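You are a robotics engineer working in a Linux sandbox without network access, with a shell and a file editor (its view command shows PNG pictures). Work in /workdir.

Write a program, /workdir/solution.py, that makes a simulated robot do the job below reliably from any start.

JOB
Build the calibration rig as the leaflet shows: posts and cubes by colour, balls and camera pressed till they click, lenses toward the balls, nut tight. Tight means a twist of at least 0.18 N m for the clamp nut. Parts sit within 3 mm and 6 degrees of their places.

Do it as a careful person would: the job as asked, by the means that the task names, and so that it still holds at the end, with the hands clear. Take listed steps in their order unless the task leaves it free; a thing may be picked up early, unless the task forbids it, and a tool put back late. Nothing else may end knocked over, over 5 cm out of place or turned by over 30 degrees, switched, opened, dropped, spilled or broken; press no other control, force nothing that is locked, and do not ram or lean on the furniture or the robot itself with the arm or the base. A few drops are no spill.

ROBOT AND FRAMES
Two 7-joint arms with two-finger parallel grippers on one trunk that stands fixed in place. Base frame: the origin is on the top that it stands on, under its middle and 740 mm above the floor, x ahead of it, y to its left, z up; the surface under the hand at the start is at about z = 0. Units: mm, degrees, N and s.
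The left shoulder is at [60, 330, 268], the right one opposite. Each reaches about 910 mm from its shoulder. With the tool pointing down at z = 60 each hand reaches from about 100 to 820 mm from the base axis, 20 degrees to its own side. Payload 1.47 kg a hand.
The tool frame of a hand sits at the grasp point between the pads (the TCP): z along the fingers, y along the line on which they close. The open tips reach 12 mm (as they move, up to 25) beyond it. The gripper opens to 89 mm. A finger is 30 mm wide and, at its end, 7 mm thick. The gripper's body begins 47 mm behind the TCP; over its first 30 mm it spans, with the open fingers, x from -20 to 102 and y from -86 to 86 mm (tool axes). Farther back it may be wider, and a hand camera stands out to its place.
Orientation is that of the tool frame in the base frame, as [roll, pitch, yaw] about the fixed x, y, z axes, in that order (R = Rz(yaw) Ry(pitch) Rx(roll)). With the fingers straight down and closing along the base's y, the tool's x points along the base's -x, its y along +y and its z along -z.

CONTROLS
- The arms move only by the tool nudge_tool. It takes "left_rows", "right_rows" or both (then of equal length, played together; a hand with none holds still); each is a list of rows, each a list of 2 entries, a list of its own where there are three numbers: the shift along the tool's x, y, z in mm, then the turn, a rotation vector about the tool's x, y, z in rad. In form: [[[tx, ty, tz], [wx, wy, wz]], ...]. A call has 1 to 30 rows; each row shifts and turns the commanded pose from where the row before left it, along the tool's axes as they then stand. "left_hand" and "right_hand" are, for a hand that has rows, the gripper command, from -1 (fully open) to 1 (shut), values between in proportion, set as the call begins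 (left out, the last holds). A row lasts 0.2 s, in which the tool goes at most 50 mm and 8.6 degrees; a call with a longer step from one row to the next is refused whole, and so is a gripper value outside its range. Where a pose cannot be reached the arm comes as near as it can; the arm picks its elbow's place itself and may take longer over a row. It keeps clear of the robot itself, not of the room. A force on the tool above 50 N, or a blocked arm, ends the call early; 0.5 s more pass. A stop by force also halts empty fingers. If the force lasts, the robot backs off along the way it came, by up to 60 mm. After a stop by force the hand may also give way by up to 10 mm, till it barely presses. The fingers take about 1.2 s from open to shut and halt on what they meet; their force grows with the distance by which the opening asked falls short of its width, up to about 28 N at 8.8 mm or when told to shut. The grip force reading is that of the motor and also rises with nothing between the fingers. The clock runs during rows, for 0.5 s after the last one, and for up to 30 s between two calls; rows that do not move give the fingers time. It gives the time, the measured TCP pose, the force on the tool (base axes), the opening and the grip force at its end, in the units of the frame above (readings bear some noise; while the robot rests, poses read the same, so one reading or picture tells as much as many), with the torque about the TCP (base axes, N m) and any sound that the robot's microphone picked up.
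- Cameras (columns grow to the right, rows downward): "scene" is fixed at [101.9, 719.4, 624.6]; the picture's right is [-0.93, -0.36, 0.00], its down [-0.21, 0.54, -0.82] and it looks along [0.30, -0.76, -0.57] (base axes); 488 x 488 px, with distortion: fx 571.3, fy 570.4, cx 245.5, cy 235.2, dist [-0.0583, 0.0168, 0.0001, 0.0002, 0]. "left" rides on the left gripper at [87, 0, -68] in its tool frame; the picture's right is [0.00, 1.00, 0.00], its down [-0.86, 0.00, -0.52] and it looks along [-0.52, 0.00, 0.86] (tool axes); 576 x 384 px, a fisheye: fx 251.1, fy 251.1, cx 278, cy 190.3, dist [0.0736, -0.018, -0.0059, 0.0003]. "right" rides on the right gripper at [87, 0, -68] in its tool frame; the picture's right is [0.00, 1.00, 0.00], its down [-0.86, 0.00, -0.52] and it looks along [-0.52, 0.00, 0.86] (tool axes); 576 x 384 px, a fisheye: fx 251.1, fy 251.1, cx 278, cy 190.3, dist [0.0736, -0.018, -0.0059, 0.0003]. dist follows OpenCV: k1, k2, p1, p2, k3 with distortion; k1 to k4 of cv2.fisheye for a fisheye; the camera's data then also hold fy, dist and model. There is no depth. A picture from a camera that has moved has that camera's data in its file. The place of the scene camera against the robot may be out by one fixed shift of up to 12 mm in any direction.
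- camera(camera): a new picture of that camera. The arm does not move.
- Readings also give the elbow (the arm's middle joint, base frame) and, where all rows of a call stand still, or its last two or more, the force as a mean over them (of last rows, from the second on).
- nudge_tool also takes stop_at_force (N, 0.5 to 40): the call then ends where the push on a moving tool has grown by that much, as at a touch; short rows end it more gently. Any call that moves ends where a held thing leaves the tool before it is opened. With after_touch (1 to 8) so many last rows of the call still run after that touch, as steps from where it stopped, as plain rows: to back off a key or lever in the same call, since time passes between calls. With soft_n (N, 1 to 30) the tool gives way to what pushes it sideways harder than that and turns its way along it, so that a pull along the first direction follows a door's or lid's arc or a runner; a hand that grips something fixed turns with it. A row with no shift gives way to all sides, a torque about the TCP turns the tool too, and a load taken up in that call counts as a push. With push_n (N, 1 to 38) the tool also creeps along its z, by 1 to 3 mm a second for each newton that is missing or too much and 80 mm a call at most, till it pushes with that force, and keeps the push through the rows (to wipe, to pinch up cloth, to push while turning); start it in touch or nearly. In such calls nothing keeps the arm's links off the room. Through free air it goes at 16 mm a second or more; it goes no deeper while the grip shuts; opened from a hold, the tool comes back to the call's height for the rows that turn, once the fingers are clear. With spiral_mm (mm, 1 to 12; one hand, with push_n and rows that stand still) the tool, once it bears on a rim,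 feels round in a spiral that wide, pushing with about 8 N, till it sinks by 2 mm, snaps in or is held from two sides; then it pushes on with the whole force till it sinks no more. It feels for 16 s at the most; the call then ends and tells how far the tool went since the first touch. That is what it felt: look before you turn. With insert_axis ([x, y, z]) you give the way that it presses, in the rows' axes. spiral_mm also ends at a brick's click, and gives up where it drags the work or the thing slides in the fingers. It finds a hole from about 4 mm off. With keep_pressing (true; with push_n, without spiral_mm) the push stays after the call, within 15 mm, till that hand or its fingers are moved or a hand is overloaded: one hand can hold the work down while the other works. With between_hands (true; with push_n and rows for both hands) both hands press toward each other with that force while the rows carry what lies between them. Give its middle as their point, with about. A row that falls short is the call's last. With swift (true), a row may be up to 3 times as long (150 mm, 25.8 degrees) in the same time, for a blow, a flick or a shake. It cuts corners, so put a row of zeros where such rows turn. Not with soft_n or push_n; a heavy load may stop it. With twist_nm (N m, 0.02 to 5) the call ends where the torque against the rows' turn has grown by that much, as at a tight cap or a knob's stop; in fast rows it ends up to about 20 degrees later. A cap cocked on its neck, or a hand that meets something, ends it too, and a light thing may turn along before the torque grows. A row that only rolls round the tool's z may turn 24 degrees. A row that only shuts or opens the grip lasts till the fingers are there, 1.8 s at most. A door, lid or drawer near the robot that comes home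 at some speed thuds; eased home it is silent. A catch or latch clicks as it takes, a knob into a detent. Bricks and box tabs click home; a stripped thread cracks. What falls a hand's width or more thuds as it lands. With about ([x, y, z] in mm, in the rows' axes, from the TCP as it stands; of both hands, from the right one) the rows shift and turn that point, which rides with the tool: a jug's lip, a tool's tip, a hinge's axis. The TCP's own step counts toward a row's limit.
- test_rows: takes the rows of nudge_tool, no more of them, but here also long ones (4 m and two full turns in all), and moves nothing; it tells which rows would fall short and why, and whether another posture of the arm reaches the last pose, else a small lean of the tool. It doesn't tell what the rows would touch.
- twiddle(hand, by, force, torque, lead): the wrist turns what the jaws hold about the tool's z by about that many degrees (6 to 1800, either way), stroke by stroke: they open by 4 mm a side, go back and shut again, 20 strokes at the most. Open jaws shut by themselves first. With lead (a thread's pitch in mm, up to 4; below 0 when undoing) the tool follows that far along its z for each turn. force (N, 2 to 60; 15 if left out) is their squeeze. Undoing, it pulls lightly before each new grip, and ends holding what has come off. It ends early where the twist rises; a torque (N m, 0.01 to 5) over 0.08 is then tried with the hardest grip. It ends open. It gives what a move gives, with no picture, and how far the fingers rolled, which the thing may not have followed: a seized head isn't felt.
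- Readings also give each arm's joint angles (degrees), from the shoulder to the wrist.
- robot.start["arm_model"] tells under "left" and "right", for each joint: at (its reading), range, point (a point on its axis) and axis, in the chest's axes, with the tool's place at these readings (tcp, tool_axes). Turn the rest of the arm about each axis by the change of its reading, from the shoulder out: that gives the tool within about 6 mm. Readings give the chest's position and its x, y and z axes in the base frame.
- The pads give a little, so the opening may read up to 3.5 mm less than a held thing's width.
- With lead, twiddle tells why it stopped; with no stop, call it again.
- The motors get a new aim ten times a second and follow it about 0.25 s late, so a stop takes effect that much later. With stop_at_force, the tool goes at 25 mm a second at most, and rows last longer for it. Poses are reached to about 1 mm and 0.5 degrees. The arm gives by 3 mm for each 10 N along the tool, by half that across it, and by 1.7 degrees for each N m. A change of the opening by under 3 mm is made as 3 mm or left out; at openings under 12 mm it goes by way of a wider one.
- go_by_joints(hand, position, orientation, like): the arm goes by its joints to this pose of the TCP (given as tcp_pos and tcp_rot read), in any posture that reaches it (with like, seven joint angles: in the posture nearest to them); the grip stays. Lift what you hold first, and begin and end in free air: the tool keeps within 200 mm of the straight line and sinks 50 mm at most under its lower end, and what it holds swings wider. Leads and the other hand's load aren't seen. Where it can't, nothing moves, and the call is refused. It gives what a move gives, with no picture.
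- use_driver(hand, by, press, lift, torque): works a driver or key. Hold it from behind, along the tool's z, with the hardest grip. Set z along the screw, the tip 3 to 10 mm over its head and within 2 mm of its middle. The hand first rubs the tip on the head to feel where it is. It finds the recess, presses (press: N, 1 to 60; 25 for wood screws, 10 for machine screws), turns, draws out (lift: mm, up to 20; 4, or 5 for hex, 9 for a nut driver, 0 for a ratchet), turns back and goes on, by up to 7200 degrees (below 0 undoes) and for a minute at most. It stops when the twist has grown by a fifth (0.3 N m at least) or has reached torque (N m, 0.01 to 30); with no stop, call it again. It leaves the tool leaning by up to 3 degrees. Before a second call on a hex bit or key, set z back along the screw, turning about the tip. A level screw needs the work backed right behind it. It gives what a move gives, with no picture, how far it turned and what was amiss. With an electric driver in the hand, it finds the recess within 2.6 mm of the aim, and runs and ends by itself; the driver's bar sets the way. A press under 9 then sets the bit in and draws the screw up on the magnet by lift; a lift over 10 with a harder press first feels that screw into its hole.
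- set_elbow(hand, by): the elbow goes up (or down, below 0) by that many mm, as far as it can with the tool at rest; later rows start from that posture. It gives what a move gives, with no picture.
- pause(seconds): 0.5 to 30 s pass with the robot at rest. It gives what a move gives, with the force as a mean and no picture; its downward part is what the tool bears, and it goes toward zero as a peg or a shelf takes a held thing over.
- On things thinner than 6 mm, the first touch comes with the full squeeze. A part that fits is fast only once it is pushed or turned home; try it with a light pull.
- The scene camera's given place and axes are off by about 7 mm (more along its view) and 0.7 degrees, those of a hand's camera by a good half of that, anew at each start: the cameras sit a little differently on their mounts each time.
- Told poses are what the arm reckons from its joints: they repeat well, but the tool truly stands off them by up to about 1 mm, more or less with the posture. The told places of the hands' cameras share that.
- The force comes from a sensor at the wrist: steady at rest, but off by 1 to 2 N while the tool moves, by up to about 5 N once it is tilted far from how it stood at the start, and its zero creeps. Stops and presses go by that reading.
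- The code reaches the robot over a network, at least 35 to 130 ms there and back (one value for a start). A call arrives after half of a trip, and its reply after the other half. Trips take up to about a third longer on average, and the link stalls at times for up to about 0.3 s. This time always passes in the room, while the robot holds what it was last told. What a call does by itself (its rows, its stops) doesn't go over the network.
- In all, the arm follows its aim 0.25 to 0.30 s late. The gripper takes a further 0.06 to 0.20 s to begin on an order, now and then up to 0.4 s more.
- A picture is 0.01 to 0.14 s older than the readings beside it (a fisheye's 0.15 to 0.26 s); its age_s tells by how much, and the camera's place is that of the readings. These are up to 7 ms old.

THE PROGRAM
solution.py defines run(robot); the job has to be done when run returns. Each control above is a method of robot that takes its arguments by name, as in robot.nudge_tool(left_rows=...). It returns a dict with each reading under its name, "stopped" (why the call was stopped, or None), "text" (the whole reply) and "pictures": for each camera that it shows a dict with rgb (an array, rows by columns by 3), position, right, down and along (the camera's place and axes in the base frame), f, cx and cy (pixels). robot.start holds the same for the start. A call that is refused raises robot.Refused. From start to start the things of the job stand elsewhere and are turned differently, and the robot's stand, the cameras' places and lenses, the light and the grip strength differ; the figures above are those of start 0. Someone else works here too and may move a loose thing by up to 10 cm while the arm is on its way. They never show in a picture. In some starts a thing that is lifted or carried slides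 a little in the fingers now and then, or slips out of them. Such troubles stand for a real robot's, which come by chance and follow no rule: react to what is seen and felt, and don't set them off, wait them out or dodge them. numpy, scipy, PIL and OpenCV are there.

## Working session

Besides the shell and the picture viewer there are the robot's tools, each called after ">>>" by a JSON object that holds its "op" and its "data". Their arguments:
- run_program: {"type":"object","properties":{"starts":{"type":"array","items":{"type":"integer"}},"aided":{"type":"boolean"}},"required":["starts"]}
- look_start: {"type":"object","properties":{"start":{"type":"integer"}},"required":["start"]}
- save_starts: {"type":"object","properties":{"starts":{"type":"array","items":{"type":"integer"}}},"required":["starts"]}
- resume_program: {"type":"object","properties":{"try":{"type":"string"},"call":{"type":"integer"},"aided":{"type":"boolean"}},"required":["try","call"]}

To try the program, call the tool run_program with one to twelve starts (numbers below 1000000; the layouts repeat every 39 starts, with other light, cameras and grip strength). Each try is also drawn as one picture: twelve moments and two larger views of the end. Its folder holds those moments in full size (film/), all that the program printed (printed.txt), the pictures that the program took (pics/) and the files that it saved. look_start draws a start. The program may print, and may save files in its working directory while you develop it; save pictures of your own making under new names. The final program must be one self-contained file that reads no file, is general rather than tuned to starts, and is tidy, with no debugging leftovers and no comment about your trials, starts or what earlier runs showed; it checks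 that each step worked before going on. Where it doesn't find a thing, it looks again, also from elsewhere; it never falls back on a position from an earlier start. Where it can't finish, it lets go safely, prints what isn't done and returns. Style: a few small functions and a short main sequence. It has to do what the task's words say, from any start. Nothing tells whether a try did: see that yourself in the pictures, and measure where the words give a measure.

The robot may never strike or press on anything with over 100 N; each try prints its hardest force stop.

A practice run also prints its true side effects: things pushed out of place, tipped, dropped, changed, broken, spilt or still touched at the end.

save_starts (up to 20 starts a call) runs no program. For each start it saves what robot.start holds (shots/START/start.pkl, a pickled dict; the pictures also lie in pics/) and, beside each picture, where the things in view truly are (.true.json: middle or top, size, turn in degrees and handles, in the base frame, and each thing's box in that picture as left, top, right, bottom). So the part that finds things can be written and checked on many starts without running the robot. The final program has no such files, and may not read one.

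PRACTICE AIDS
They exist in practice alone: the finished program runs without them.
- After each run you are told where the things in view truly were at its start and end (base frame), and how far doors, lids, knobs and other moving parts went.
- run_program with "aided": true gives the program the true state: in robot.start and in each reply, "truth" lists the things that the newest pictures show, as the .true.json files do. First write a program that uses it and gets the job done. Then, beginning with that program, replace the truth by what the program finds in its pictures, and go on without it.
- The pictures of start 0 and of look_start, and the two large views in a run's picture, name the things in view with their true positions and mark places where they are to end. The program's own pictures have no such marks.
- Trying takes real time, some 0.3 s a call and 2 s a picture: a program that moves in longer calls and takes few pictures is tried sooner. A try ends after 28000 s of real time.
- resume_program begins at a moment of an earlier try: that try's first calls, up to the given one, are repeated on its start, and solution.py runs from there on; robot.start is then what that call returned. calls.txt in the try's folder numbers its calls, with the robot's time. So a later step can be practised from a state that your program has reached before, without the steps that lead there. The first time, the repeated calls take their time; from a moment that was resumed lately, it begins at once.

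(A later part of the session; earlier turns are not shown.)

```bash
cd /workdir && cat src/c_plan.py src/d_robot.py
```

```text
# ---------------------------------------------------------------- parts and grips

DOWN = pose(pitch=180)
FLIPS = [pose(), pose(yaw=180)] + [pose(**{axis: turn}) for axis in ("pitch", "roll") for turn in (90, 180, 270)]
PLAY, LEAST_PLAY = 16, 7
# Where on the pads a part may sit: off their middle, back from their tips, and what that costs.
PAD_SPOTS = [(0, 20, 0), (0, 13, 0.2), (0, 9, 0.5), (0, 6, 1), (0, 4, 3),
             (8, 7, 1), (-8, 7, 1), (9, 6, 2), (-9, 6, 2), (11.5, 3.5, 4), (-11.5, 3.5, 4)]


@dataclass(eq=False)
class Kind:
    """A sort of part: its seats on the base, how deep it goes in, and how it lies and is held."""
    name: str
    shape: Shape
    seats: list
    depth: float
    symmetry: int
    holds: list
    jaws: tuple = ((0, 0),)
    rests: tuple = ((0, 0),)
    falls: tuple = ((90, 0), (180, 0))
    tilts: range = range(15, 181, 15)
    finish: str = ""

    @cached_property
    def turns(self):
        return np.array([pose(yaw=360 * k / self.symmetry) for k in range(self.symmetry)])

    @cached_property
    def leans(self):
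        """The ways to rest against something."""
        return tuple(product(self.tilts, range(0, 360 // self.symmetry, 45)))

    def fallen(self, rests):
        """Whether the part may be the wrong way round if it lies in one of these ways."""
        return self is not BALL and not set(rests) <= set(self.rests)

    def twins(self, frame, slides):
        """The frames that put the part's main body in the same place, or so far along its axis."""
        body = self.shape.solids[0].corners
        flips = pose(*body.mean(0)) @ FLIPS @ pose(*-body.mean(0))
        flips = frame @ flips[norm(np.ptp(carry(flips, body), axis=1) - np.ptp(body, axis=0)) < 1]
        return np.vstack([flips[angle(flips[:, :3, 2], UP) < self.tilts[-1] + 10] @ pose(z=slide) for slide in slides])

    def stances(self, rests, step=None):
        """The part at rest on z = 0 with its middle over the origin, by tilt and spin about its axis, at all yaws."""
        step = step or min(20, 600 / self.shape.radius)
        frames = np.array([pose(yaw=yaw, pitch=tilt) @ pose(yaw=spin) for tilt, spin in rests
                           for yaw in np.arange(0, 360 if tilt % 180 else 360 / self.symmetry, step)])
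        frames[:, :2, 3] = -self.shape.centre(frames)[:, :2]
        frames[:, 2, 3] = -carry(frames, self.shape.corners)[..., 2].min(1)
        return frames

    @cached_property
    def grips(self):
        """Tool poses in the part's frame, with the width held and a cost for each."""
        grips = []
        for hold, (yaw, roll) in product(self.holds, self.jaws):
            jaw, extra = pose(*hold, yaw=yaw, roll=roll), 2 * (hold != self.holds[0])
            span = carry(np.linalg.inv(jaw), self.shape.corners)[:, 1]
            width = np.ptp(span).round(1)
            grips += [(jaw @ pose(pitch=pitch) @ pose(-aside, span.max() - width / 2, back - tip_reach(width)),
                       width, cost + extra) for pitch in range(0, 360, 10) for aside, back, cost in PAD_SPOTS]
        return [np.array(column) for column in zip(*grips)]


ROUND = 24
SLENDER = dict(falls=((90, 0),), tilts=range(15, 136, 15))
MAST = Kind("mast", mast_shape(), [pose(MAST_X, 0, PLATE_TOP)], 22, 4, [(0, 0, z) for z in (92, 55, 18)], **SLENDER)
CUBES = [Kind(f"{colour} cube", cube_shape(colour), [pose(*xy, PLATE_TOP)], 14, 4, [(0, 0, 21), (0, 0, 13)])
         for colour, xy in PEGS.items()]
POSTS = [Kind(f"{colour} post", post_shape(colour), [pose(*xy, PLATE_TOP) for xy in SOCKETS[colour]], 14, ROUND,
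              [(0, 0, z) for z in (length - 12, length / 2, 8)], **SLENDER) for colour, length in POST_LENGTH.items()]
BALL = Kind("ball", ball_shape(), [pose(*xy, PLATE_TOP + POST_LENGTH[c]) for c in SOCKETS for xy in SOCKETS[c]], 6, ROUND,
            [(0, 0, 20)], jaws=[(0, roll) for roll in (0, 40, -40, 75, -75)], rests=((77, 0), (0, 0), (100, 0)),
            falls=((130, 0),), tilts=range(90, 181, 15), finish="click")
BRACKET = Kind("bracket", bracket_shape(), [pose(MAST_X, 0, 114)], 16, 1, [(8, 0, 11), (45, 0, 12)], jaws=((0, 0), (180, 0)),
               falls=((174.5, 180), (70, 0), (70, 180)))
NUT = Kind("nut", nut_shape(), [pose(MAST_X, 0, 128)], 10, 8, [(0, 0, 12), (0, 0, 6)], jaws=((22.5, 0), (0, 90)),
           falls=((90, 22.5), (180, 0)), finish="twist")
CAMERA = Kind("camera", camera_shape(), [pose(MAST_X + 40, 0, 128)], 4, 1, [(0, 0, 20), (0, 0, 12)],
              jaws=((0, 0), (180, 0), (0, 90), (0, -90)), falls=((90, 0), (90, 90), (90, 180), (90, 270), (180, 0)),
              finish="click")
STEPS = [[MAST], CUBES, POSTS, [BALL], [BRACKET], [NUT], [CAMERA]]
ORDER = sum(STEPS, [])
BASE, LEAFLET = base_shape(), leaflet_shape()
STAND = [box(22, 22, (-3, 0), "grey"), box(15, 15, (0, 18), "grey")]
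MAST_IN_STAND = replace(MAST, shape=Shape(MAST.shape.solids + STAND))
TRAY = Shape([box(68, 42, (0, 7), "grey"),
              *[rod(8.2, (6.9, 7.1)).at(pose(x, y)) for x in (-52, 0, 52) for y in (-28, 28)]])


# ---------------------------------------------------------------- room to move

SHOULDER = dict(left=np.array([60.0, 330, 268]), right=np.array([60.0, -330, 268]))
OTHER = dict(left="right", right="left")
TRUNK = [rod(48, (0, 115)).at(pose(-15)), box((-130, 62), 27, (0, 115)), box((-150, 10), 22, (0, 600))]
ARM_FEET = [solid.at(pose(x, y)) for x, y, _ in SHOULDER.values() for solid in (rod(64, (0, 14)), rod(54, (0, 200)))]
RACK = [box(68, 42, (0, 17)), box(81, 8, (0, 6))]
EASEL = [box((x, x + 4), 212, (0, 12 + 1.73 * x)) for x in range(0, 160, 4)]
WALL = box((165, 600), 1500, (0, 900))
BARE, SNUG, CLEAR, ROOMY, AMPLE, CRUISING = range(6)


class Heights:
    """The tops of all things on a grid, grown sideways and upward by a ladder of margins.

    It also holds where the hands wait, and the tool poses that have failed.
    """
    CORNER, CELL, SIZE = np.array([-400, -950]), 2, (700, 950)
    MARGINS = [(0, 0), (2, 1), (6, 2), (18, 12), (50, 50)]

    def __init__(self, things, parked, failed):
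        tops = self.draw(things + TRUNK + ARM_FEET)
        ladder = [spread(tops, side // self.CELL) + up for side, up in self.MARGINS]
        cruising = np.maximum(spread(self.draw(things), 26 // self.CELL) + 22, ladder[CLEAR] + 1).clip(60)
        self.tops, self.parked, self.failed = np.stack([*ladder, cruising]), parked, list(failed)

    def draw(self, solids):
        tops = np.zeros(self.SIZE, np.float32)
        for solid in sorted(solids, key=lambda solid: solid.corners[:, 2].max()):
            outline = ((solid.corners[:, :2] - self.CORNER) / self.CELL)[:, ::-1].round().astype(np.int32)
            cv2.fillConvexPoly(tops, cv2.convexHull(outline), solid.corners[:, 2].max())
        return tops

    def gap(self, points, margin):
        """How far the points lie above the tops."""
        cells = np.clip((points[..., :2] - self.CORNER) / self.CELL + 0.5, 0, np.subtract(self.SIZE, 1)).astype(int)
        return points[..., 2] - self.tops[margin, cells[..., 0], cells[..., 1]]


def shell(solids, spacing):
    """Points all over the solids' surfaces."""
    points = []
    for solid in solids:
        ends = zip(solid.corners.min(0), solid.corners.max(0))
        grid = np.array(list(product(*[np.linspace(low, high, int((high - low) / spacing) + 2) for low, high in ends])))
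        outside = (grid @ solid.planes[:, :3].T + solid.planes[:, 3]).max(1)
        points += [solid.corners, grid[(outside < 0.1) & (outside > -0.6 * spacing)]]
    return np.unique(np.vstack(points).round(2), axis=0)


@lru_cache
def hand_points(width, play):
    """Points on a hand that closes by so much to this width."""
    return np.vstack([shell(fingers(width) + fingers(min(width + play, 89)), 12), shell(HAND, 19)])


def headroom(tools, width, play, heights, margin):
    """How far the hand stays above all things, its tips with this margin and the rest with the next."""
    points = hand_points(width, play)
    return heights.gap(carry(tools, points), margin + (points[:, 2] < -20)).min(-1)


def arm_shape(hand, places, pointing):
    """Wrist point, forearm direction and the side the hand is offset to, with the elbow up."""
    side = across((places - SHOULDER[hand]) * (1, 1, 0), pointing)
    for _ in range(5):
        wrist = places - 247 * pointing - 76 * side
        line = wrist - SHOULDER[hand]
        dip = np.arccos(np.clip((norm(line) ** 2 + 351.2 ** 2 - 297.7 ** 2) / (702.4 * norm(line)), -1, 1)) + 0.22
        forearm = unit(line) * np.cos(dip)[:, None] - across(UP, unit(line)) * np.sin(dip)[:, None]
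        side = across(forearm, pointing)
    return wrist, forearm, side


def arm_cost(hand, tools, heights):
    """How awkward the tool poses are for this arm; infinite where it can't or mustn't go."""
    places, pointing = tools[:, :3, 3], tools[:, :3, 2]
    wrist, forearm, side = arm_shape(hand, places, pointing)
    line = wrist - SHOULDER[hand]
    bend, roll = angle(forearm, pointing), angle(side, tools[:, :3, 0])
    twist = angle(np.cross(forearm, pointing), np.cross(UP, line))
    limb = np.stack([places, places - 120 * pointing, wrist + 76 * side, wrist, wrist - 100 * forearm, wrist - 200 * forearm])
    other_arm = np.linspace(SHOULDER[OTHER[hand]], heights.parked[OTHER[hand]], 3)[:, None, None]
    apart = norm((limb - other_arm)[..., :2]).min((0, 1))
    strain = np.stack([ramp(norm(line[:, :2]), 230, 150), ramp(norm(line), 520, 615), ramp(bend, 30, 12), ramp(bend, 120, 150),
                       ramp(twist, 60, 100), ramp(roll, 60, 160), ramp(apart, 280, 200),
                       ramp(heights.gap(limb[2:], AMPLE).min(0), 30, 0)])
    return np.where(strain.max(0) < 1, (strain ** 2).sum(0), np.inf)


def tool_cost(tools, widths, heights, hands):
    """For each hand, what it costs to put the tool at these poses; infinite where it would touch."""
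    tilt, slant = angle(tools[:, :3, 2], -UP), abs(90 - angle(tools[:, :3, 1], UP))
    cost = np.full((len(hands), len(tools)), np.inf)
    for width in np.unique(widths):
        tips = carry(tools, fingers(width)[0].corners * (1, 0, 1))
        fair = np.flatnonzero((widths == width) & (tilt < 62) & (slant < 35) & (tips[..., 2].min(1) > 1))
        cost[:, fair] = [arm_cost(hand, tools[fair], heights) for hand in hands]
        fair = fair[np.isfinite(cost[:, fair]).any(0)]
        for play, margin, price in ((PLAY, CLEAR, 0.6), (PLAY, SNUG, 50), (LEAST_PLAY, SNUG, 5), (LEAST_PLAY, BARE, np.inf)):
            batches = np.array_split(tools[fair], len(fair) // 500 + 1)
            gaps = np.concatenate([headroom(batch, width, play, heights, margin) for batch in batches])
            cost[:, fair] += np.where(gaps < -300, np.inf, np.where(gaps < 0, price, 0))
            fair = fair[gaps < 0]
    for tool in heights.failed:
        cost += 15 * (norm((tools - tool)[:, :3, 3]) < 35) * ramp(abs(tools[:, :3, 1] @ tool[:3, 1]), 0.7, 1)
    return cost + (tilt / 40) ** 2 + tilt / 60 + slant ** 0.5 * ramp(slant, 0, 12)


def grip_cost(kind, frames, heights, hands, grips):
    """The cost of holding the part at these frames, by frame, hand, turn of the part and grip."""
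    costs = np.full((len(frames), len(hands), kind.symmetry, len(grips[0])), np.inf)
    for frame, cost in zip(frames, costs):
        tools = (frame @ kind.turns)[:, None] @ grips[0]
        level = (tools[..., 2, 2] < -0.4) & (abs(tools[..., 2, 1]) < (0.17 if kind.symmetry == ROUND else 0.6))
        cost[:, level] = tool_cost(tools[level], np.broadcast_to(grips[1], level.shape)[level], heights, hands)
    return costs + grips[2] / 2


def rest_frames(kind, frame, heights):
    """Ways to lay the part down at a few bare places between the arms, and ways to hold it there just as it is."""
    spots = np.array(list(product(range(160, 520, 15), range(-330, 331, 15), [0])), float)
    ring, centre = rod(kind.shape.radius + 5, (13,)).corners, kind.shape.centre(frame)
    room = sum((heights.gap(spots[:, None] + ring * (k, k, 1), ROOMY) > 0).all(1) / 2 ** k for k in (0, 0.5, 1, 1.5, 2, 3))
    chosen = []
    for spot in spots[np.argsort(norm(spots - centre) - 300 * room)]:
        bare = (heights.gap(spot + np.vstack([ring, ring * (0.4, 0.4, 1)]), ROOMY) > 0).all()
        if bare and all(norm(spot - other) > 130 for other in chosen):
            chosen.append(spot)
    stable = kind.stances(kind.rests[:2] if kind is BALL else kind.rests + kind.falls, 45)
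    lowered = pose(*-centre[:2], 12 - lowest(kind.shape, frame)) @ frame
    return [np.reshape([pose(*spot) @ stance for spot in chosen[:3] for stance in stances], (-1, 4, 4))
            for stances in (stable, [pose(yaw=yaw) @ lowered for yaw in range(0, 360, 90)])]


@dataclass
class Plan:
    """Take the part with this grip at source and carry it to target: its seat, or a place to grip it anew."""
    hand: str
    grip: np.ndarray
    width: float
    source: np.ndarray
    target: np.ndarray
    seated: bool
    cost: float


def coaxial(grips):
    return (angle(grips[..., :3, 2], -UP) < 4) & (norm(grips[..., :2, 3]) < 2.5)


def plan_move(kind, frame, seat, heights, hands):
    """The cheapest way to the seat; where no grip serves both ends, the first leg of one by way of the bench."""
    frames, grips = np.array([frame, seat]), kind.grips
    costs = grip_cost(kind, frames, heights, hands, grips)
    if kind.finish == "twist":
        costs[1][..., ~coaxial(grips[0])] = np.inf
    legs = np.zeros(1)
    if not (costs.min(2).sum(0) < 7).any():
        stable, loose = rest_frames(kind, frame, heights)
        frames = np.concatenate([frames, stable, loose])
        costs = np.concatenate([costs, grip_cost(kind, frames[2:], heights, hands, grips)])
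        legs = np.array([0] + [100.0] * (len(frames) - 2))
        for _ in range(4):
            onward = (costs[1:].min(2) + legs[:, None, None]).min(0)
            legs[1:][:len(stable)] = (costs[2:][:len(stable)].min(2) + onward).min((1, 2)) + 2
    total = costs[0].min(1) + costs[1:].min(2) + legs[:, None, None] + 0.3 * np.arange(len(hands))[:, None]
    end, hand, grip = np.unravel_index(total.argmin(), total.shape)
    source, target = [frames[k] @ kind.turns[costs[k, hand, :, grip].argmin()] for k in (0, end + 1)]
    return Plan(hands[hand], grips[0][grip], grips[1][grip], source, target, end == 0, total.min())


def ranked(tools, cost):
    return tools[np.argsort(cost)[:np.isfinite(cost).sum()]]


def placings(kind, plan, frames, heights):
    """Tool poses that put the held part at one of these frames, the best first."""
    cost = grip_cost(kind, frames, heights, [plan.hand], [plan.grip[None], plan.width, 0])
    return ranked((frames[:, None] @ kind.turns @ plan.grip).reshape(-1, 4, 4), cost.ravel())


def viewpoints(target, distance, heights, hand, outline, taken):
    """Tool poses that show the target aslant, from other sides than the views already taken; the best first."""
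    aim = pose(pitch=-25)[:3, 2]
    yaws, pitches, stretches = np.array(list(product(range(0, 360, 15), (0, -16, 20), (1, 1.25, 1.6, 2.1)))).T
    tools = np.array([pose(*target, yaw=yaw, pitch=pitch) @ DOWN @ pose(*-(LENS[:3, 3] + distance * stretch * aim))
                      for yaw, pitch, stretch in zip(yaws, pitches, stretches)])
    sights = (tools @ LENS)[:, :3, 3] - target
    hidden = (heights.gap(target + sights[:, None] * np.linspace(0.25, 1, 40)[:, None], CLEAR) < 0).any(1)
    cramped = heights.gap(carry(tools, outline), CRUISING).min(1) < 0
    alike = sum(ramp(angle(sights, view.eye() - target), 70, 0) for view in taken)
    cost = arm_cost(hand, tools, heights) + abs(angle(sights, UP) - 41) / 20
    cost += 3 * stretches + 4 * hidden + 5 * alike + np.where(cramped, np.inf, 0)
    return ranked(tools, cost)


def to_polar(hand, tool):
    """Bearing, distance and height from the shoulder, the tool's lean as seen from there, and the wrist's roll."""
    x, y, _ = tool[:3, 3] - SHOULDER[hand]
    bearing, side = np.arctan2(y, x), arm_shape(hand, tool[None, :3, 3], tool[None, :3, 2])[2][0]
    lean = Rotation.from_rotvec(-bearing * UP).apply(tool[:3, 2])
    return np.array([bearing, np.hypot(x, y), tool[2, 3], *lean, np.arctan2(-side @ tool[:3, 1], side @ tool[:3, 0])])


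def from_polar(hand, rows):
    bearing, distance, height, roll = rows[:, [0, 1, 2, 6]].T
    places = np.stack([distance * np.cos(bearing), distance * np.sin(bearing), height], 1) + SHOULDER[hand] * (1, 1, 0)
    pointing = unit(Rotation.from_rotvec(bearing[:, None] * UP).apply(rows[:, 3:6]))
    side = arm_shape(hand, places, pointing)[2]
    front = side * np.cos(roll)[:, None] + np.cross(pointing, side) * np.sin(roll)[:, None]
    tools = np.tile(np.eye(4), (len(rows), 1, 1))
    tools[:, :3] = np.stack([front, np.cross(pointing, front), pointing, places], -1)
    return tools


def detours(first, last):
    """Ways between two polar poses, the straightest first; others swing in or out and turn the hand sooner or later."""
    random, thirds = np.random.default_rng(0), np.array([[1 / 3], [2 / 3]])
    sweep = min(abs(last - first)[0], 3) / 2
    for freedom in np.linspace(0, 1, 40) ** 0.5:
        stops = first + (last - first) * np.clip(thirds + freedom * random.uniform(-1.2, 1.2, 5)[[0, 1, 2, 3, 3, 3, 4]], 0, 1)
        chord = np.maximum(stops[:, 1] * np.cos(sweep) / np.cos(sweep / 3), np.minimum(stops[:, 1], 280))
        stops[:, 1] = chord + freedom * (random.choice([first[1], last[1], 220, 300, 370, 440]) - chord)
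        corners = [first, *stops, last]
        yield np.vstack([np.linspace(a, b, int(max(abs(b - a) * (10, 0.025, 0.025, 8, 8, 8, 6))) + 1, endpoint=False)
                         for a, b in zip(corners, corners[1:])] + [last])


def route(hand, start, goal, heights, points):
    """Tool poses that go up, round the shoulder and over all things till above the goal; or None."""
    best, least = None, np.inf
    for rows in detours(to_polar(hand, start), to_polar(hand, goal)):
        tools = from_polar(hand, rows)
        lift = -heights.gap(carry(tools, points), CRUISING)
        tools[:, 2, 3] += maximum_filter1d((lift * (lift < 380 - tools[:, 2:3, 3])).max(1).clip(0), 3)
        touching, near = [heights.gap(carry(tools, points), margin).min(1) < 0 for margin in (CLEAR, ROOMY)]
        faults = near.sum() + np.isinf(arm_cost(hand, tools[1:-1], heights)).sum()
        if not touching.any() and faults < least:
            best, least = tools, faults
        if least == 0:
            break
    return best


# ---------------------------------------------------------------- the arms

STILL = [[0, 0, 0], [0, 0, 0]]


class Setback(Exception):
    """A step didn't work out."""


class Lost(Exception):
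    """A part has gone astray near this place."""

    def __init__(self, reason, place):
        super().__init__(reason)
        self.place = place


class Arms:
    """The robot's controls for whichever hand is at work; the other waits at its side."""

    def __init__(self, robot):
        self.robot, self.state, self.hand = robot, robot.start, "right"
        self.load, self.least_width, self.clicked = None, 0, False
        self.cameras = {hand: Camera(robot.start["pictures"][hand]) for hand in SHOULDER}

    def read(self, name):
        return self.state[f"{self.hand}_{name}"]

    def tool(self):
        return pose(*self.read("tcp_pos"), *self.read("tcp_rot")[::-1])

    def above(self, tool):
        return self.read("tcp_pos")[2] - tool[2, 3]

    def call(self, control, **arguments):
        try:
            self.state = getattr(self.robot, control)(**arguments)
        except self.robot.Refused as refusal:
            raise Setback(f"refused: {refusal}")
        self.clicked |= any(word in self.state["text"].partition("heard")[2] for word in ("snap", "click"))
        if self.load is not None and (self.read("width") < self.least_width or "left the tool" in str(self.state["stopped"])):
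            self.let_go(2 * self.least_width + PLAY)
            raise Lost("it slipped out of the fingers", self.tool()[:3, 3])
        return self.state["stopped"]

    def nudge(self, rows, **options):
        return self.call("nudge_tool", **{f"{self.hand}_rows": rows}, **options)

    def move(self, *tools, step=45, **options):
        """Goes straight through these poses; returns why it stopped early, if it did."""
        rows = []
        for start, end in zip((self.tool(), *tools), tools):
            change = np.linalg.inv(start) @ end
            turn = Rotation.from_matrix(change[:3, :3]).as_rotvec()
            count = int(max(norm(change[:3, 3]) / step, norm(turn) / 0.145)) + 1
            rows += [[Rotation.from_rotvec(-turn * k / count).apply(change[:3, 3] / count).tolist(), (turn / count).tolist()]
                     for k in range(count)]
        for first in range(0, len(rows), 30):
            if self.nudge(rows[first:first + 30], **options):
                return self.state["stopped"]

    def settle(self, tool):
        """Goes to a pose close by and makes sure of being there."""
        for _ in range(3):
            if norm(self.tool()[:3, 3] - tool[:3, 3]) > 0.3 or angle(self.tool()[:3, :3], tool[:3, :3]).max() > 0.5:
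                self.move(tool, step=15)
        if norm(self.tool()[:3, 3] - tool[:3, 3]) > 2:
            raise Setback("the hand fell short of its pose")

    def outline(self):
        """Points on the hand and on what it holds, in the tool's frame."""
        points = hand_points(min(round(self.read("width")), 89), 0)
        return points if self.load is None else np.vstack([points, self.load])

    def way_to(self, goal, heights):
        return route(self.hand, self.tool(), goal, heights, self.outline())

    def raise_elbow(self):
        """Takes out the twist that the upper arm gathers, which would let the elbow sink."""
        _, lean, twist, elbow, forearm, bend, _ = self.read("joint angles")
        tool, side = self.tool(), -np.sign(SHOULDER[self.hand][1])
        x, y, _ = arm_shape(self.hand, tool[None, :3, 3], tool[None, :3, 2])[0][0] - SHOULDER[self.hand]
        bearing, roll = (side * np.degrees([np.arctan2(y, x), to_polar(self.hand, tool)[6]])).tolist()
        if abs(twist) > 25:
            with suppress(Setback):
                self.call("go_by_joints", hand=self.hand, position=self.read("tcp_pos"), orientation=self.read("tcp_rot"),
                          like=[bearing, lean * (abs(twist) < 60), 0, elbow, forearm * (abs(twist) < 60), bend, roll])

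    def travel(self, goal, heights):
        way = self.way_to(goal, heights)
        if way is None:
            raise Setback("the arm has no free way")
        for leg in np.array_split([*way, goal], len(way) // 8 + 1):
            stopped = self.move(*leg, step=45 if self.load is None else 25)
            if not stopped and norm((self.tool() - goal)[:2, 3]) > 12:
                self.raise_elbow()
            if stopped or norm((self.tool() - leg[-1])[:3, 3]) > 12:
                raise Setback(f"the arm didn't get there: {stopped or 'out of reach'}")

    def set_opening(self, opening):
        self.nudge([STILL], **{f"{self.hand}_hand": float(max(1 - opening / 44.5, -1))})

    def let_go(self, opening):
        self.load = None
        self.set_opening(opening)
        self.move(pose(z=45) @ self.tool(), step=15)

    def view(self, shaded):
        self.call("pause", seconds=0.5)
        picture = self.robot.camera(camera=self.hand)["pictures"][self.hand]
        return View(picture, self.cameras[self.hand], self.read("width"), shaded)

    def reach_one(self, tools, heights):
        """Travels to the first of these poses that the arm gets to, and returns it."""
        missed = []
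        for tool in tools:
            fresh = all(angle(tool[:3, 0], other[:3, 0]) + norm((tool - other)[:3, 3]) / 3 > 40 for other in missed)
            if fresh and len(missed) < 3 and self.way_to(tool, heights) is not None:
                with suppress(Setback):
                    self.travel(tool, heights)
                    return tool
                missed.append(tool)
        raise Setback("the arm has no free way")

    def around(self, places, height, roll):
        """Upright poses at these bearings and distances from the shoulder; angles count toward the hand's own side."""
        side = np.radians(np.sign(SHOULDER[self.hand][1]))
        return from_polar(self.hand, np.array([(side * bearing, far, height, 0, 0, -1, side * roll) for bearing, far in places]))
```

```bash
cd /workdir && cat src/e_bench.py
```

```text
# ---------------------------------------------------------------- knowing the bench

LIKELY, SURE, CERTAIN = 0.12, 0.25, 0.33
STANDING = np.array([1, 1, 0.5, 0, 0, 1])
LEANING = np.array([1, 1, 1, 0.8, 0.8, 1])
FINE = (1, 1, 1, 3, 3, 3)
DRAWINGS = [box(210, (10, 300), (-1, 0)).at(SHEET)]


class Bench:
    """Where things are: the frames of the loose parts by kind, and the seats that are filled."""

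    def __init__(self):
        self.base = self.leaflet = None
        self.fixtures = [box((100, 800), 800, (0, 130))]
        self.loose = {kind: [] for kind in ORDER}
        self.built, self.upset, self.parked = [], set(), dict(SHOULDER)
        self.failed, self.misses = [], 0

    def mark_built(self, kind, index):
        self.built.append((kind, index))
        self.failed, self.misses = [], 0

    @contextmanager
    def trying(self, tool):
        """Notes the tool pose as one to avoid if there is a setback."""
        try:
            yield
        except Setback:
            self.failed.append(tool)
            raise

    def missing(self, kind):
        return [index for index in range(len(kind.seats)) if (kind, index) not in self.built]

    def frames(self, kind):
        return self.loose[kind] + [self.base @ kind.seats[index] for other, index in self.built if other is kind]

    def solids(self):
        parts = [(kind.shape.solids, frame) for kind in ORDER for frame in self.frames(kind)]
        parts += [(BASE.solids, self.base), ([*EASEL, WALL], self.leaflet)]
        return self.fixtures + [solid.at(frame) for solids, frame in parts for solid in solids]

    def heights(self):
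        return Heights(self.solids(), self.parked, self.failed)

    def without_next(self, kind):
        """The heights round the next loose part of this kind."""
        frame = self.loose[kind].pop(0)
        heights = self.heights()
        self.loose[kind].insert(0, frame)
        return heights

    def spots(self, centre, radius):
        """Places within reach where a further part could lie, on the bench or on something else."""
        spots = spots_near(centre, radius, 5)
        spots = spots[(spots[:, 0] > -80) & (norm(abs(spots) - SHOULDER["left"]) < 750)]
        floor = -self.heights().gap(spots, BARE)
        raised = (floor > 0) & (floor < 140) & (carry(np.linalg.inv(self.leaflet), spots)[:, 0] * (floor > 20) <= 0)
        return np.vstack([spots[floor < 20], (spots + floor[:, None] * UP)[raised]])


def spots_near(centre, radius, step):
    offsets = np.array(list(product(*[np.arange(-radius, radius + 1, step)] * 2, [0])))
    return offsets[norm(offsets) <= radius] + np.multiply(centre, (1.0, 1, 0))


def stood_at(spots, stances, most=np.inf):
    """Each stance at each spot, or a random choice of so many."""
    count = len(spots) * len(stances)
    spot, stance = np.divmod(np.random.default_rng(0).choice(count, min(count, most), replace=False), len(stances))
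    frames = stances[stance]
    frames[:, :3, 3] += spots[spot]
    return frames


def match(shape, frame, views, slack=1.0):
    return score(shape, frame[None], views, slack)[0]


def find_large(shape, views, centre, radius, step=20, freedom=ON_TABLE):
    """The pose of the base, the leaflet or the tray, or None."""
    frames = stood_at(spots_near(centre, radius, step), np.array([pose(yaw=yaw) for yaw in range(0, 360, 8)]))
    if shape is LEAFLET:
        facing = angle(frames[:, :3] @ SHEET[:, 2], views[0].eye() - frames[:, :3, 3]) < 75
        frames = frames[facing & (angle(frames[:, :3, 0], frames[:, :3, 3]) < 60)]
    frame = search(shape, frames, views, step / 2, freedom, count=32)[0]
    return fit(shape, frame, views, 2 * freedom) if match(shape, frame, views, 2) > 0.2 else None


def promising(shape, spots, views):
    """The spots at which most views show some edge and the shape's main colour."""
    votes, shown = np.zeros((2, len(spots)))
    for view in views:
        colour = spread(view.features[BINS + COLOURS.index(shape.solids[0].colour)], 8)
        cue = (colour > 110) & (cv2.blur(view.features[:BINS].max(0), (25, 25)) > 6)
        cells = view.cells(view.project(spots + 15 * UP))
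        weight = view.open[cells] / norm(spots - view.eye()) ** 4
        votes += weight * cue[cells]
        shown += weight
    return spots[votes > 0.55 * shown]


def best_frame(kind, rests, spots, views, freedom, effort):
    """The frame near these spots, all close together, that matches the part best."""
    best = search(kind.shape, stood_at(spots, kind.stances(rests), effort), views, 3, freedom)[0]
    if kind.fallen(rests):
        best = search(kind.shape, kind.twins(best, np.linspace(-0.3, 0.3, 13) * kind.shape.radius), views, 2, freedom, 8)[0]
    return best


def find_parts(kind, rests, spots, views, count, freedom, centre):
    """The frames near these spots that match the part, the best and nearest to the centre first."""
    shape, spots, found = kind.shape, promising(kind.shape, spots, views), []
    frames = stood_at(spots, kind.stances(rests), 120000)
    peaks = shape.centre(frames[np.argsort(-score(shape, frames, views, 3))])
    while len(found) < count and len(peaks):
        found.append(best_frame(kind, rests, spots[norm((spots - peaks[0])[:, :2]) < 14], views, freedom, 4000))
        peaks = peaks[(norm(peaks - peaks[0]) > 18) & (norm(peaks - shape.centre(found[-1])) > 18)]
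    found = [frame for frame in found if match(shape, frame, views, 2) > LIKELY]
    found.sort(key=lambda frame: (norm(frame[:3, 3] - centre) / 1500) ** 2 - match(shape, frame, views))
    return [frame for k, frame in enumerate(found) if all(norm(shape.centre(frame - other)) > 20 for other in found[:k])]


def floors_near(centre, radius, heights):
    """The levels on which a part of this size may rest; off the base's plate also the bench and the holders' holes."""
    tops = -heights.gap(spots_near(centre, radius, 4), BARE).round()
    bare = [PLATE_TOP] if tops.min() == PLATE_TOP else [0, 3]
    return np.union1d(bare, tops[(tops > centre[2] - radius - 5) & (tops < centre[2] + 5)])


def measure(kind, centre, views, heights=None):
    """The pose of the part that lies at about this place, or None; with the heights round it, it may have fallen there.

    The less likely ways to lie, and those that rest on nothing, have to match better.
    """
    shape, radius, floors = kind.shape, 8, np.array([0, 3])
    ways = [([rest], STANDING, 0) for rest in kind.rests] + [(kind.rests, LEANING, 0.04)]
    if heights:
        radius, floors = 10 + shape.radius / 3, floors_near(centre, shape.radius, heights)
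        ways += [(kind.rests + kind.falls, STANDING, 0.02), (kind.leans, LEANING, 0.06)]
    spots = np.vstack([spots_near(centre, radius, 4) + z * UP for z in floors])
    best, merit = None, -np.inf
    for rests, freedom, doubt in ways:
        frame = fit(shape, best_frame(kind, rests, spots, views, freedom, 30000), views, FINE)
        frame = right_way_round(kind, frame, views) if kind.fallen(rests) else frame
        agreement, afloat = match(shape, frame, views), 0.1 * ramp(abs(floors - lowest(shape, frame)).min(), 1, 5)
        if agreement > max(merit + doubt + afloat, SURE):
            best, merit = levelled(kind, frame), agreement - doubt - afloat
    return best


def right_way_round(kind, frame, views):
    """Of the flips that look alike, the one whose mark shows best; in doubt the most upright."""
    flips = kind.twins(frame, [0])
    marks = [sum(mark_score(kind.shape, flip, view) for view in views) for flip in flips]
    merit = marks + 100 * score(kind.shape, flips, views, 1) + 20 * flips[:, 2, 2] ** 3
    return fit(kind.shape, flips[merit.argmax()], views, FINE)


def levelled(kind, frame):
    """The frame without the slight tilts that measuring leaves, and not sunk into the bench; a round part gets a level y axis."""
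    if kind.symmetry == ROUND:
        frame = frame @ pose(yaw=np.degrees(np.arctan2(frame[2, 1], frame[2, 0])))
    steep = 2 if kind is BALL else np.argmax(abs(frame[2, :3]))
    axis = frame[:3, steep] * np.sign(frame[2, steep])
    if angle(axis, UP) < (40 if kind is BALL else 180 / kind.shape.radius):
        frame = kind.shape.moved(frame, np.r_[0, 0, 0, unit(np.cross(axis, UP)) * angle(axis, UP)])
    return pose(z=max(-lowest(kind.shape, frame), 0)) @ frame


def change_to(arms, bench, hand):
    """Sets this hand to work; the other goes as far out to its side as it can."""
    if hand != arms.hand:
        places = product((80, 100, 120, 60, 40, 20, 0, -20, -40), (430, 340, 260))
        tools = arms.around(sorted(places, key=lambda place: -place[1] * np.sin(np.radians(place[0] + 5))), 290, 0)
        bench.parked[arms.hand] = arms.reach_one(tools, bench.heights())[:3, 3]
        arms.hand = hand


def picture(arms, bench, shaded=False):
    """A view in which the leaflet's drawings are left out."""
    view = arms.view(shaded)
    view.cover(DRAWINGS * (not shaded), bench.leaflet)
    return view


def look_at(arms, bench, target, distance, count=1, views=()):
    """These views and so many more of the target."""
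    heights, views = bench.heights(), list(views)
    for _ in range(count):
        arms.reach_one(viewpoints(target, distance, heights, arms.hand, arms.outline(), views), heights)
        views.append(picture(arms, bench))
    return views


def get_bearings(arms, bench):
    """Finds the leaflet and the base in the first pictures, turning the wrists for more if need be.

    Returns the view that showed the leaflet.
    """
    views = {hand: View(arms.robot.start["pictures"][hand], arms.cameras[hand], 89) for hand in SHOULDER}
    for hand in [*SHOULDER] * 5:
        if hand not in views:
            arms.hand = hand
            place = to_polar(hand, arms.tool())
            turns = np.linspace(0, 1.2 if place[6] < 1.6 else -4.4, 5)
            arms.move(*from_polar(hand, place + turns[:, None] * np.eye(7)[6]))
        view = views.pop(hand, None) or arms.view(False)
        if bench.leaflet is None:
            bench.leaflet, sight = find_large(LEAFLET, [view], (550, 0, 0), 400, freedom=STANDING), view
        if bench.base is None:
            bench.base = find_large(BASE, [view], (350, 0, 0), 350, freedom=STANDING)
        if bench.base is not None and bench.leaflet is not None:
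            return sight
    raise Setback("the base or the leaflet is nowhere to be seen")


def calibrate(bench, views):
    """Finds how a hand's camera really sits, from its views of the base."""
    clear = [view for view in views[3:] if view.shows(carry(bench.base, BASE.corners)).mean() > 0.8]
    for slack, used in ((10, views[:3]), (2, views[:3] + clear)):
        frames = [search(BASE, bench.base[None], [view], slack, np.array([1, 1, 1, 0.05, 0.05, 0.2]))[0] for view in used]
        frames = [fit(BASE, frame, [view], (5, 5, 5, 1, 1, 1), reach=4) for frame, view in zip(frames, used)]
        views[0].camera.mount, bench.base = fit_mount(BASE, frames, used)


def scan(arms, bench, attempt=0):
    """Views all round the hand's shoulder; they differ from attempt to attempt."""
    heights, views = bench.heights(), []
    bearings = sorted(range(-80, 90, 38), reverse=bool(abs(arms.tool()[1, 3]) > 400))
    for tool in arms.around(product(bearings, [(300, 430, 360)[attempt % 3]]), 270, -90 * (-1) ** attempt):
        with suppress(Setback):
            arms.travel(tool, heights)
            views.append(picture(arms, bench))
    return views


def find_holders(bench, views):
    """The solids of the mast's stand, of the rack under the posts and of the tray beside it."""
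    holders = [(STAND, frame) for frame in bench.loose[MAST]]
    posts = np.array([frame[:3, 3] for kind in POSTS for frame in bench.loose[kind]])
    if len(posts):
        posts = posts[norm(posts - np.median(posts, 0)) <= max(120, norm(posts - np.median(posts, 0)).min())]
        (x, y), sides, yaw = cv2.minAreaRect(posts[:, :2].astype(np.float32))
        holders += [(RACK, pose(x, y, yaw=yaw + 90 * (sides[0] < sides[1]))),
                    (TRAY.solids[:1] + RACK[1:], find_large(TRAY, views, (x, y, 0), 170, 10))]
    return [solid.at(frame) for solids, frame in holders if frame is not None for solid in solids]


def take_stock(bench, views):
    """Finds the parts as they stand at first, and their holders."""
    bench.fixtures = [box(135, 80, (0, 30)).at(bench.base)]
    centre = bench.base[:3, 3]
    for kind in ORDER:
        found = find_parts(MAST_IN_STAND if kind is MAST else kind, kind.rests, bench.spots(centre, 750), views,
                           2 * len(kind.seats) + 10, STANDING, centre)
        bench.loose[kind] = found[:len(kind.seats)]
    bench.fixtures = find_holders(bench, views)


def first_survey(arms, bench):
    """Calibrates both hand cameras and looks over the whole bench."""
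    first_view, views = get_bearings(arms, bench), []
    for _ in SHOULDER:
        change_to(arms, bench, OTHER[arms.hand])
        own = []
        for x in (-60, 70, 0):
            own = look_at(arms, bench, carry(bench.base, [(x, 0, PLATE_TOP)])[0], 250, views=own)
        own += scan(arms, bench)
        calibrate(bench, own)
        views += own
    bench.leaflet = search(LEAFLET, pose(z=-bench.leaflet[2, 3])[None] @ bench.leaflet, [first_view], 12)[0]
    take_stock(bench, views)


def nearer_hand(place):
    """The hand that looks at this place more easily."""
    return min(SHOULDER, key=lambda hand: norm(place - SHOULDER[hand]))


def leads(arms, bench, kind, place, attempt):
    """Where a further part of this kind may lie: round this place, or without one anywhere on the bench."""
    if place is None:
        views = scan(arms, bench, attempt)
        change_to(arms, bench, OTHER[arms.hand])
        views += scan(arms, bench, attempt)
        place, radius = bench.base[:3, 3], 750
    else:
        change_to(arms, bench, nearer_hand(place))
        views, radius = look_at(arms, bench, place * (1, 1, 0), 260, 3), 230
    for view, frame in product(views, bench.frames(kind)):
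        view.cover(kind.shape.solids, frame)
    rests = 5 * (kind.rests + kind.falls) + kind.leans
    return find_parts(kind, rests, bench.spots(place, radius), views, 10 + radius // 30, LEANING, place)[:3]


def look_for(arms, bench, kind, place, attempt):
    """Looks for a part that has gone astray, first near the place, and checks each lead from close by."""
    known = bench.loose[kind]
    bench.upset.add(kind)
    for area in [place] * (place is not None) + [None]:
        for lead in leads(arms, bench, kind, area, attempt):
            bench.loose[kind] = [lead] + known
            with suppress(Lost, Setback):
                change_to(arms, bench, nearer_hand(lead[:3, 3]))
                views = inspect(arms, bench, kind)
                if match(kind.shape, bench.loose[kind][0], views) > (CERTAIN if attempt < 5 else SURE):
                    return
            bench.loose[kind] = known


def inspect(arms, bench, kind):
    """Measures the next loose part from two sides, or from four if it may have fallen over."""
    centre, upset = kind.shape.centre(bench.loose[kind][0]), kind in bench.upset
    views = look_at(arms, bench, centre, 160, 4 if upset else 2)
    frame = measure(kind, centre, views, upset and bench.without_next(kind))
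    if frame is None or any(norm(kind.shape.centre(frame - other)) < 10 for other in bench.frames(kind)[1:]):
        del bench.loose[kind][0]
        raise Lost("it isn't where it was seen", centre)
    bench.loose[kind][0] = frame
    return views


def locate_base(arms, bench, views):
    """Updates the base's pose, looking again from elsewhere if these views don't show it where it was."""
    frame = bench.base
    for distance in (260, 350, 450, None):
        if frame is not None:
            frame = fit(BASE, frame, views, 0.4 * ON_TABLE)
            if match(BASE, frame, views) > SURE:
                bench.base = frame
                return
        if distance:
            views = look_at(arms, bench, BASE.centre(bench.base), distance, views=views)[-1:]
            still = match(BASE, bench.base, views, 2) > 0.4
            frame = bench.base if still else find_large(BASE, views, bench.base[:3, 3], distance / 2)
    raise Setback("the base is out of sight")
```

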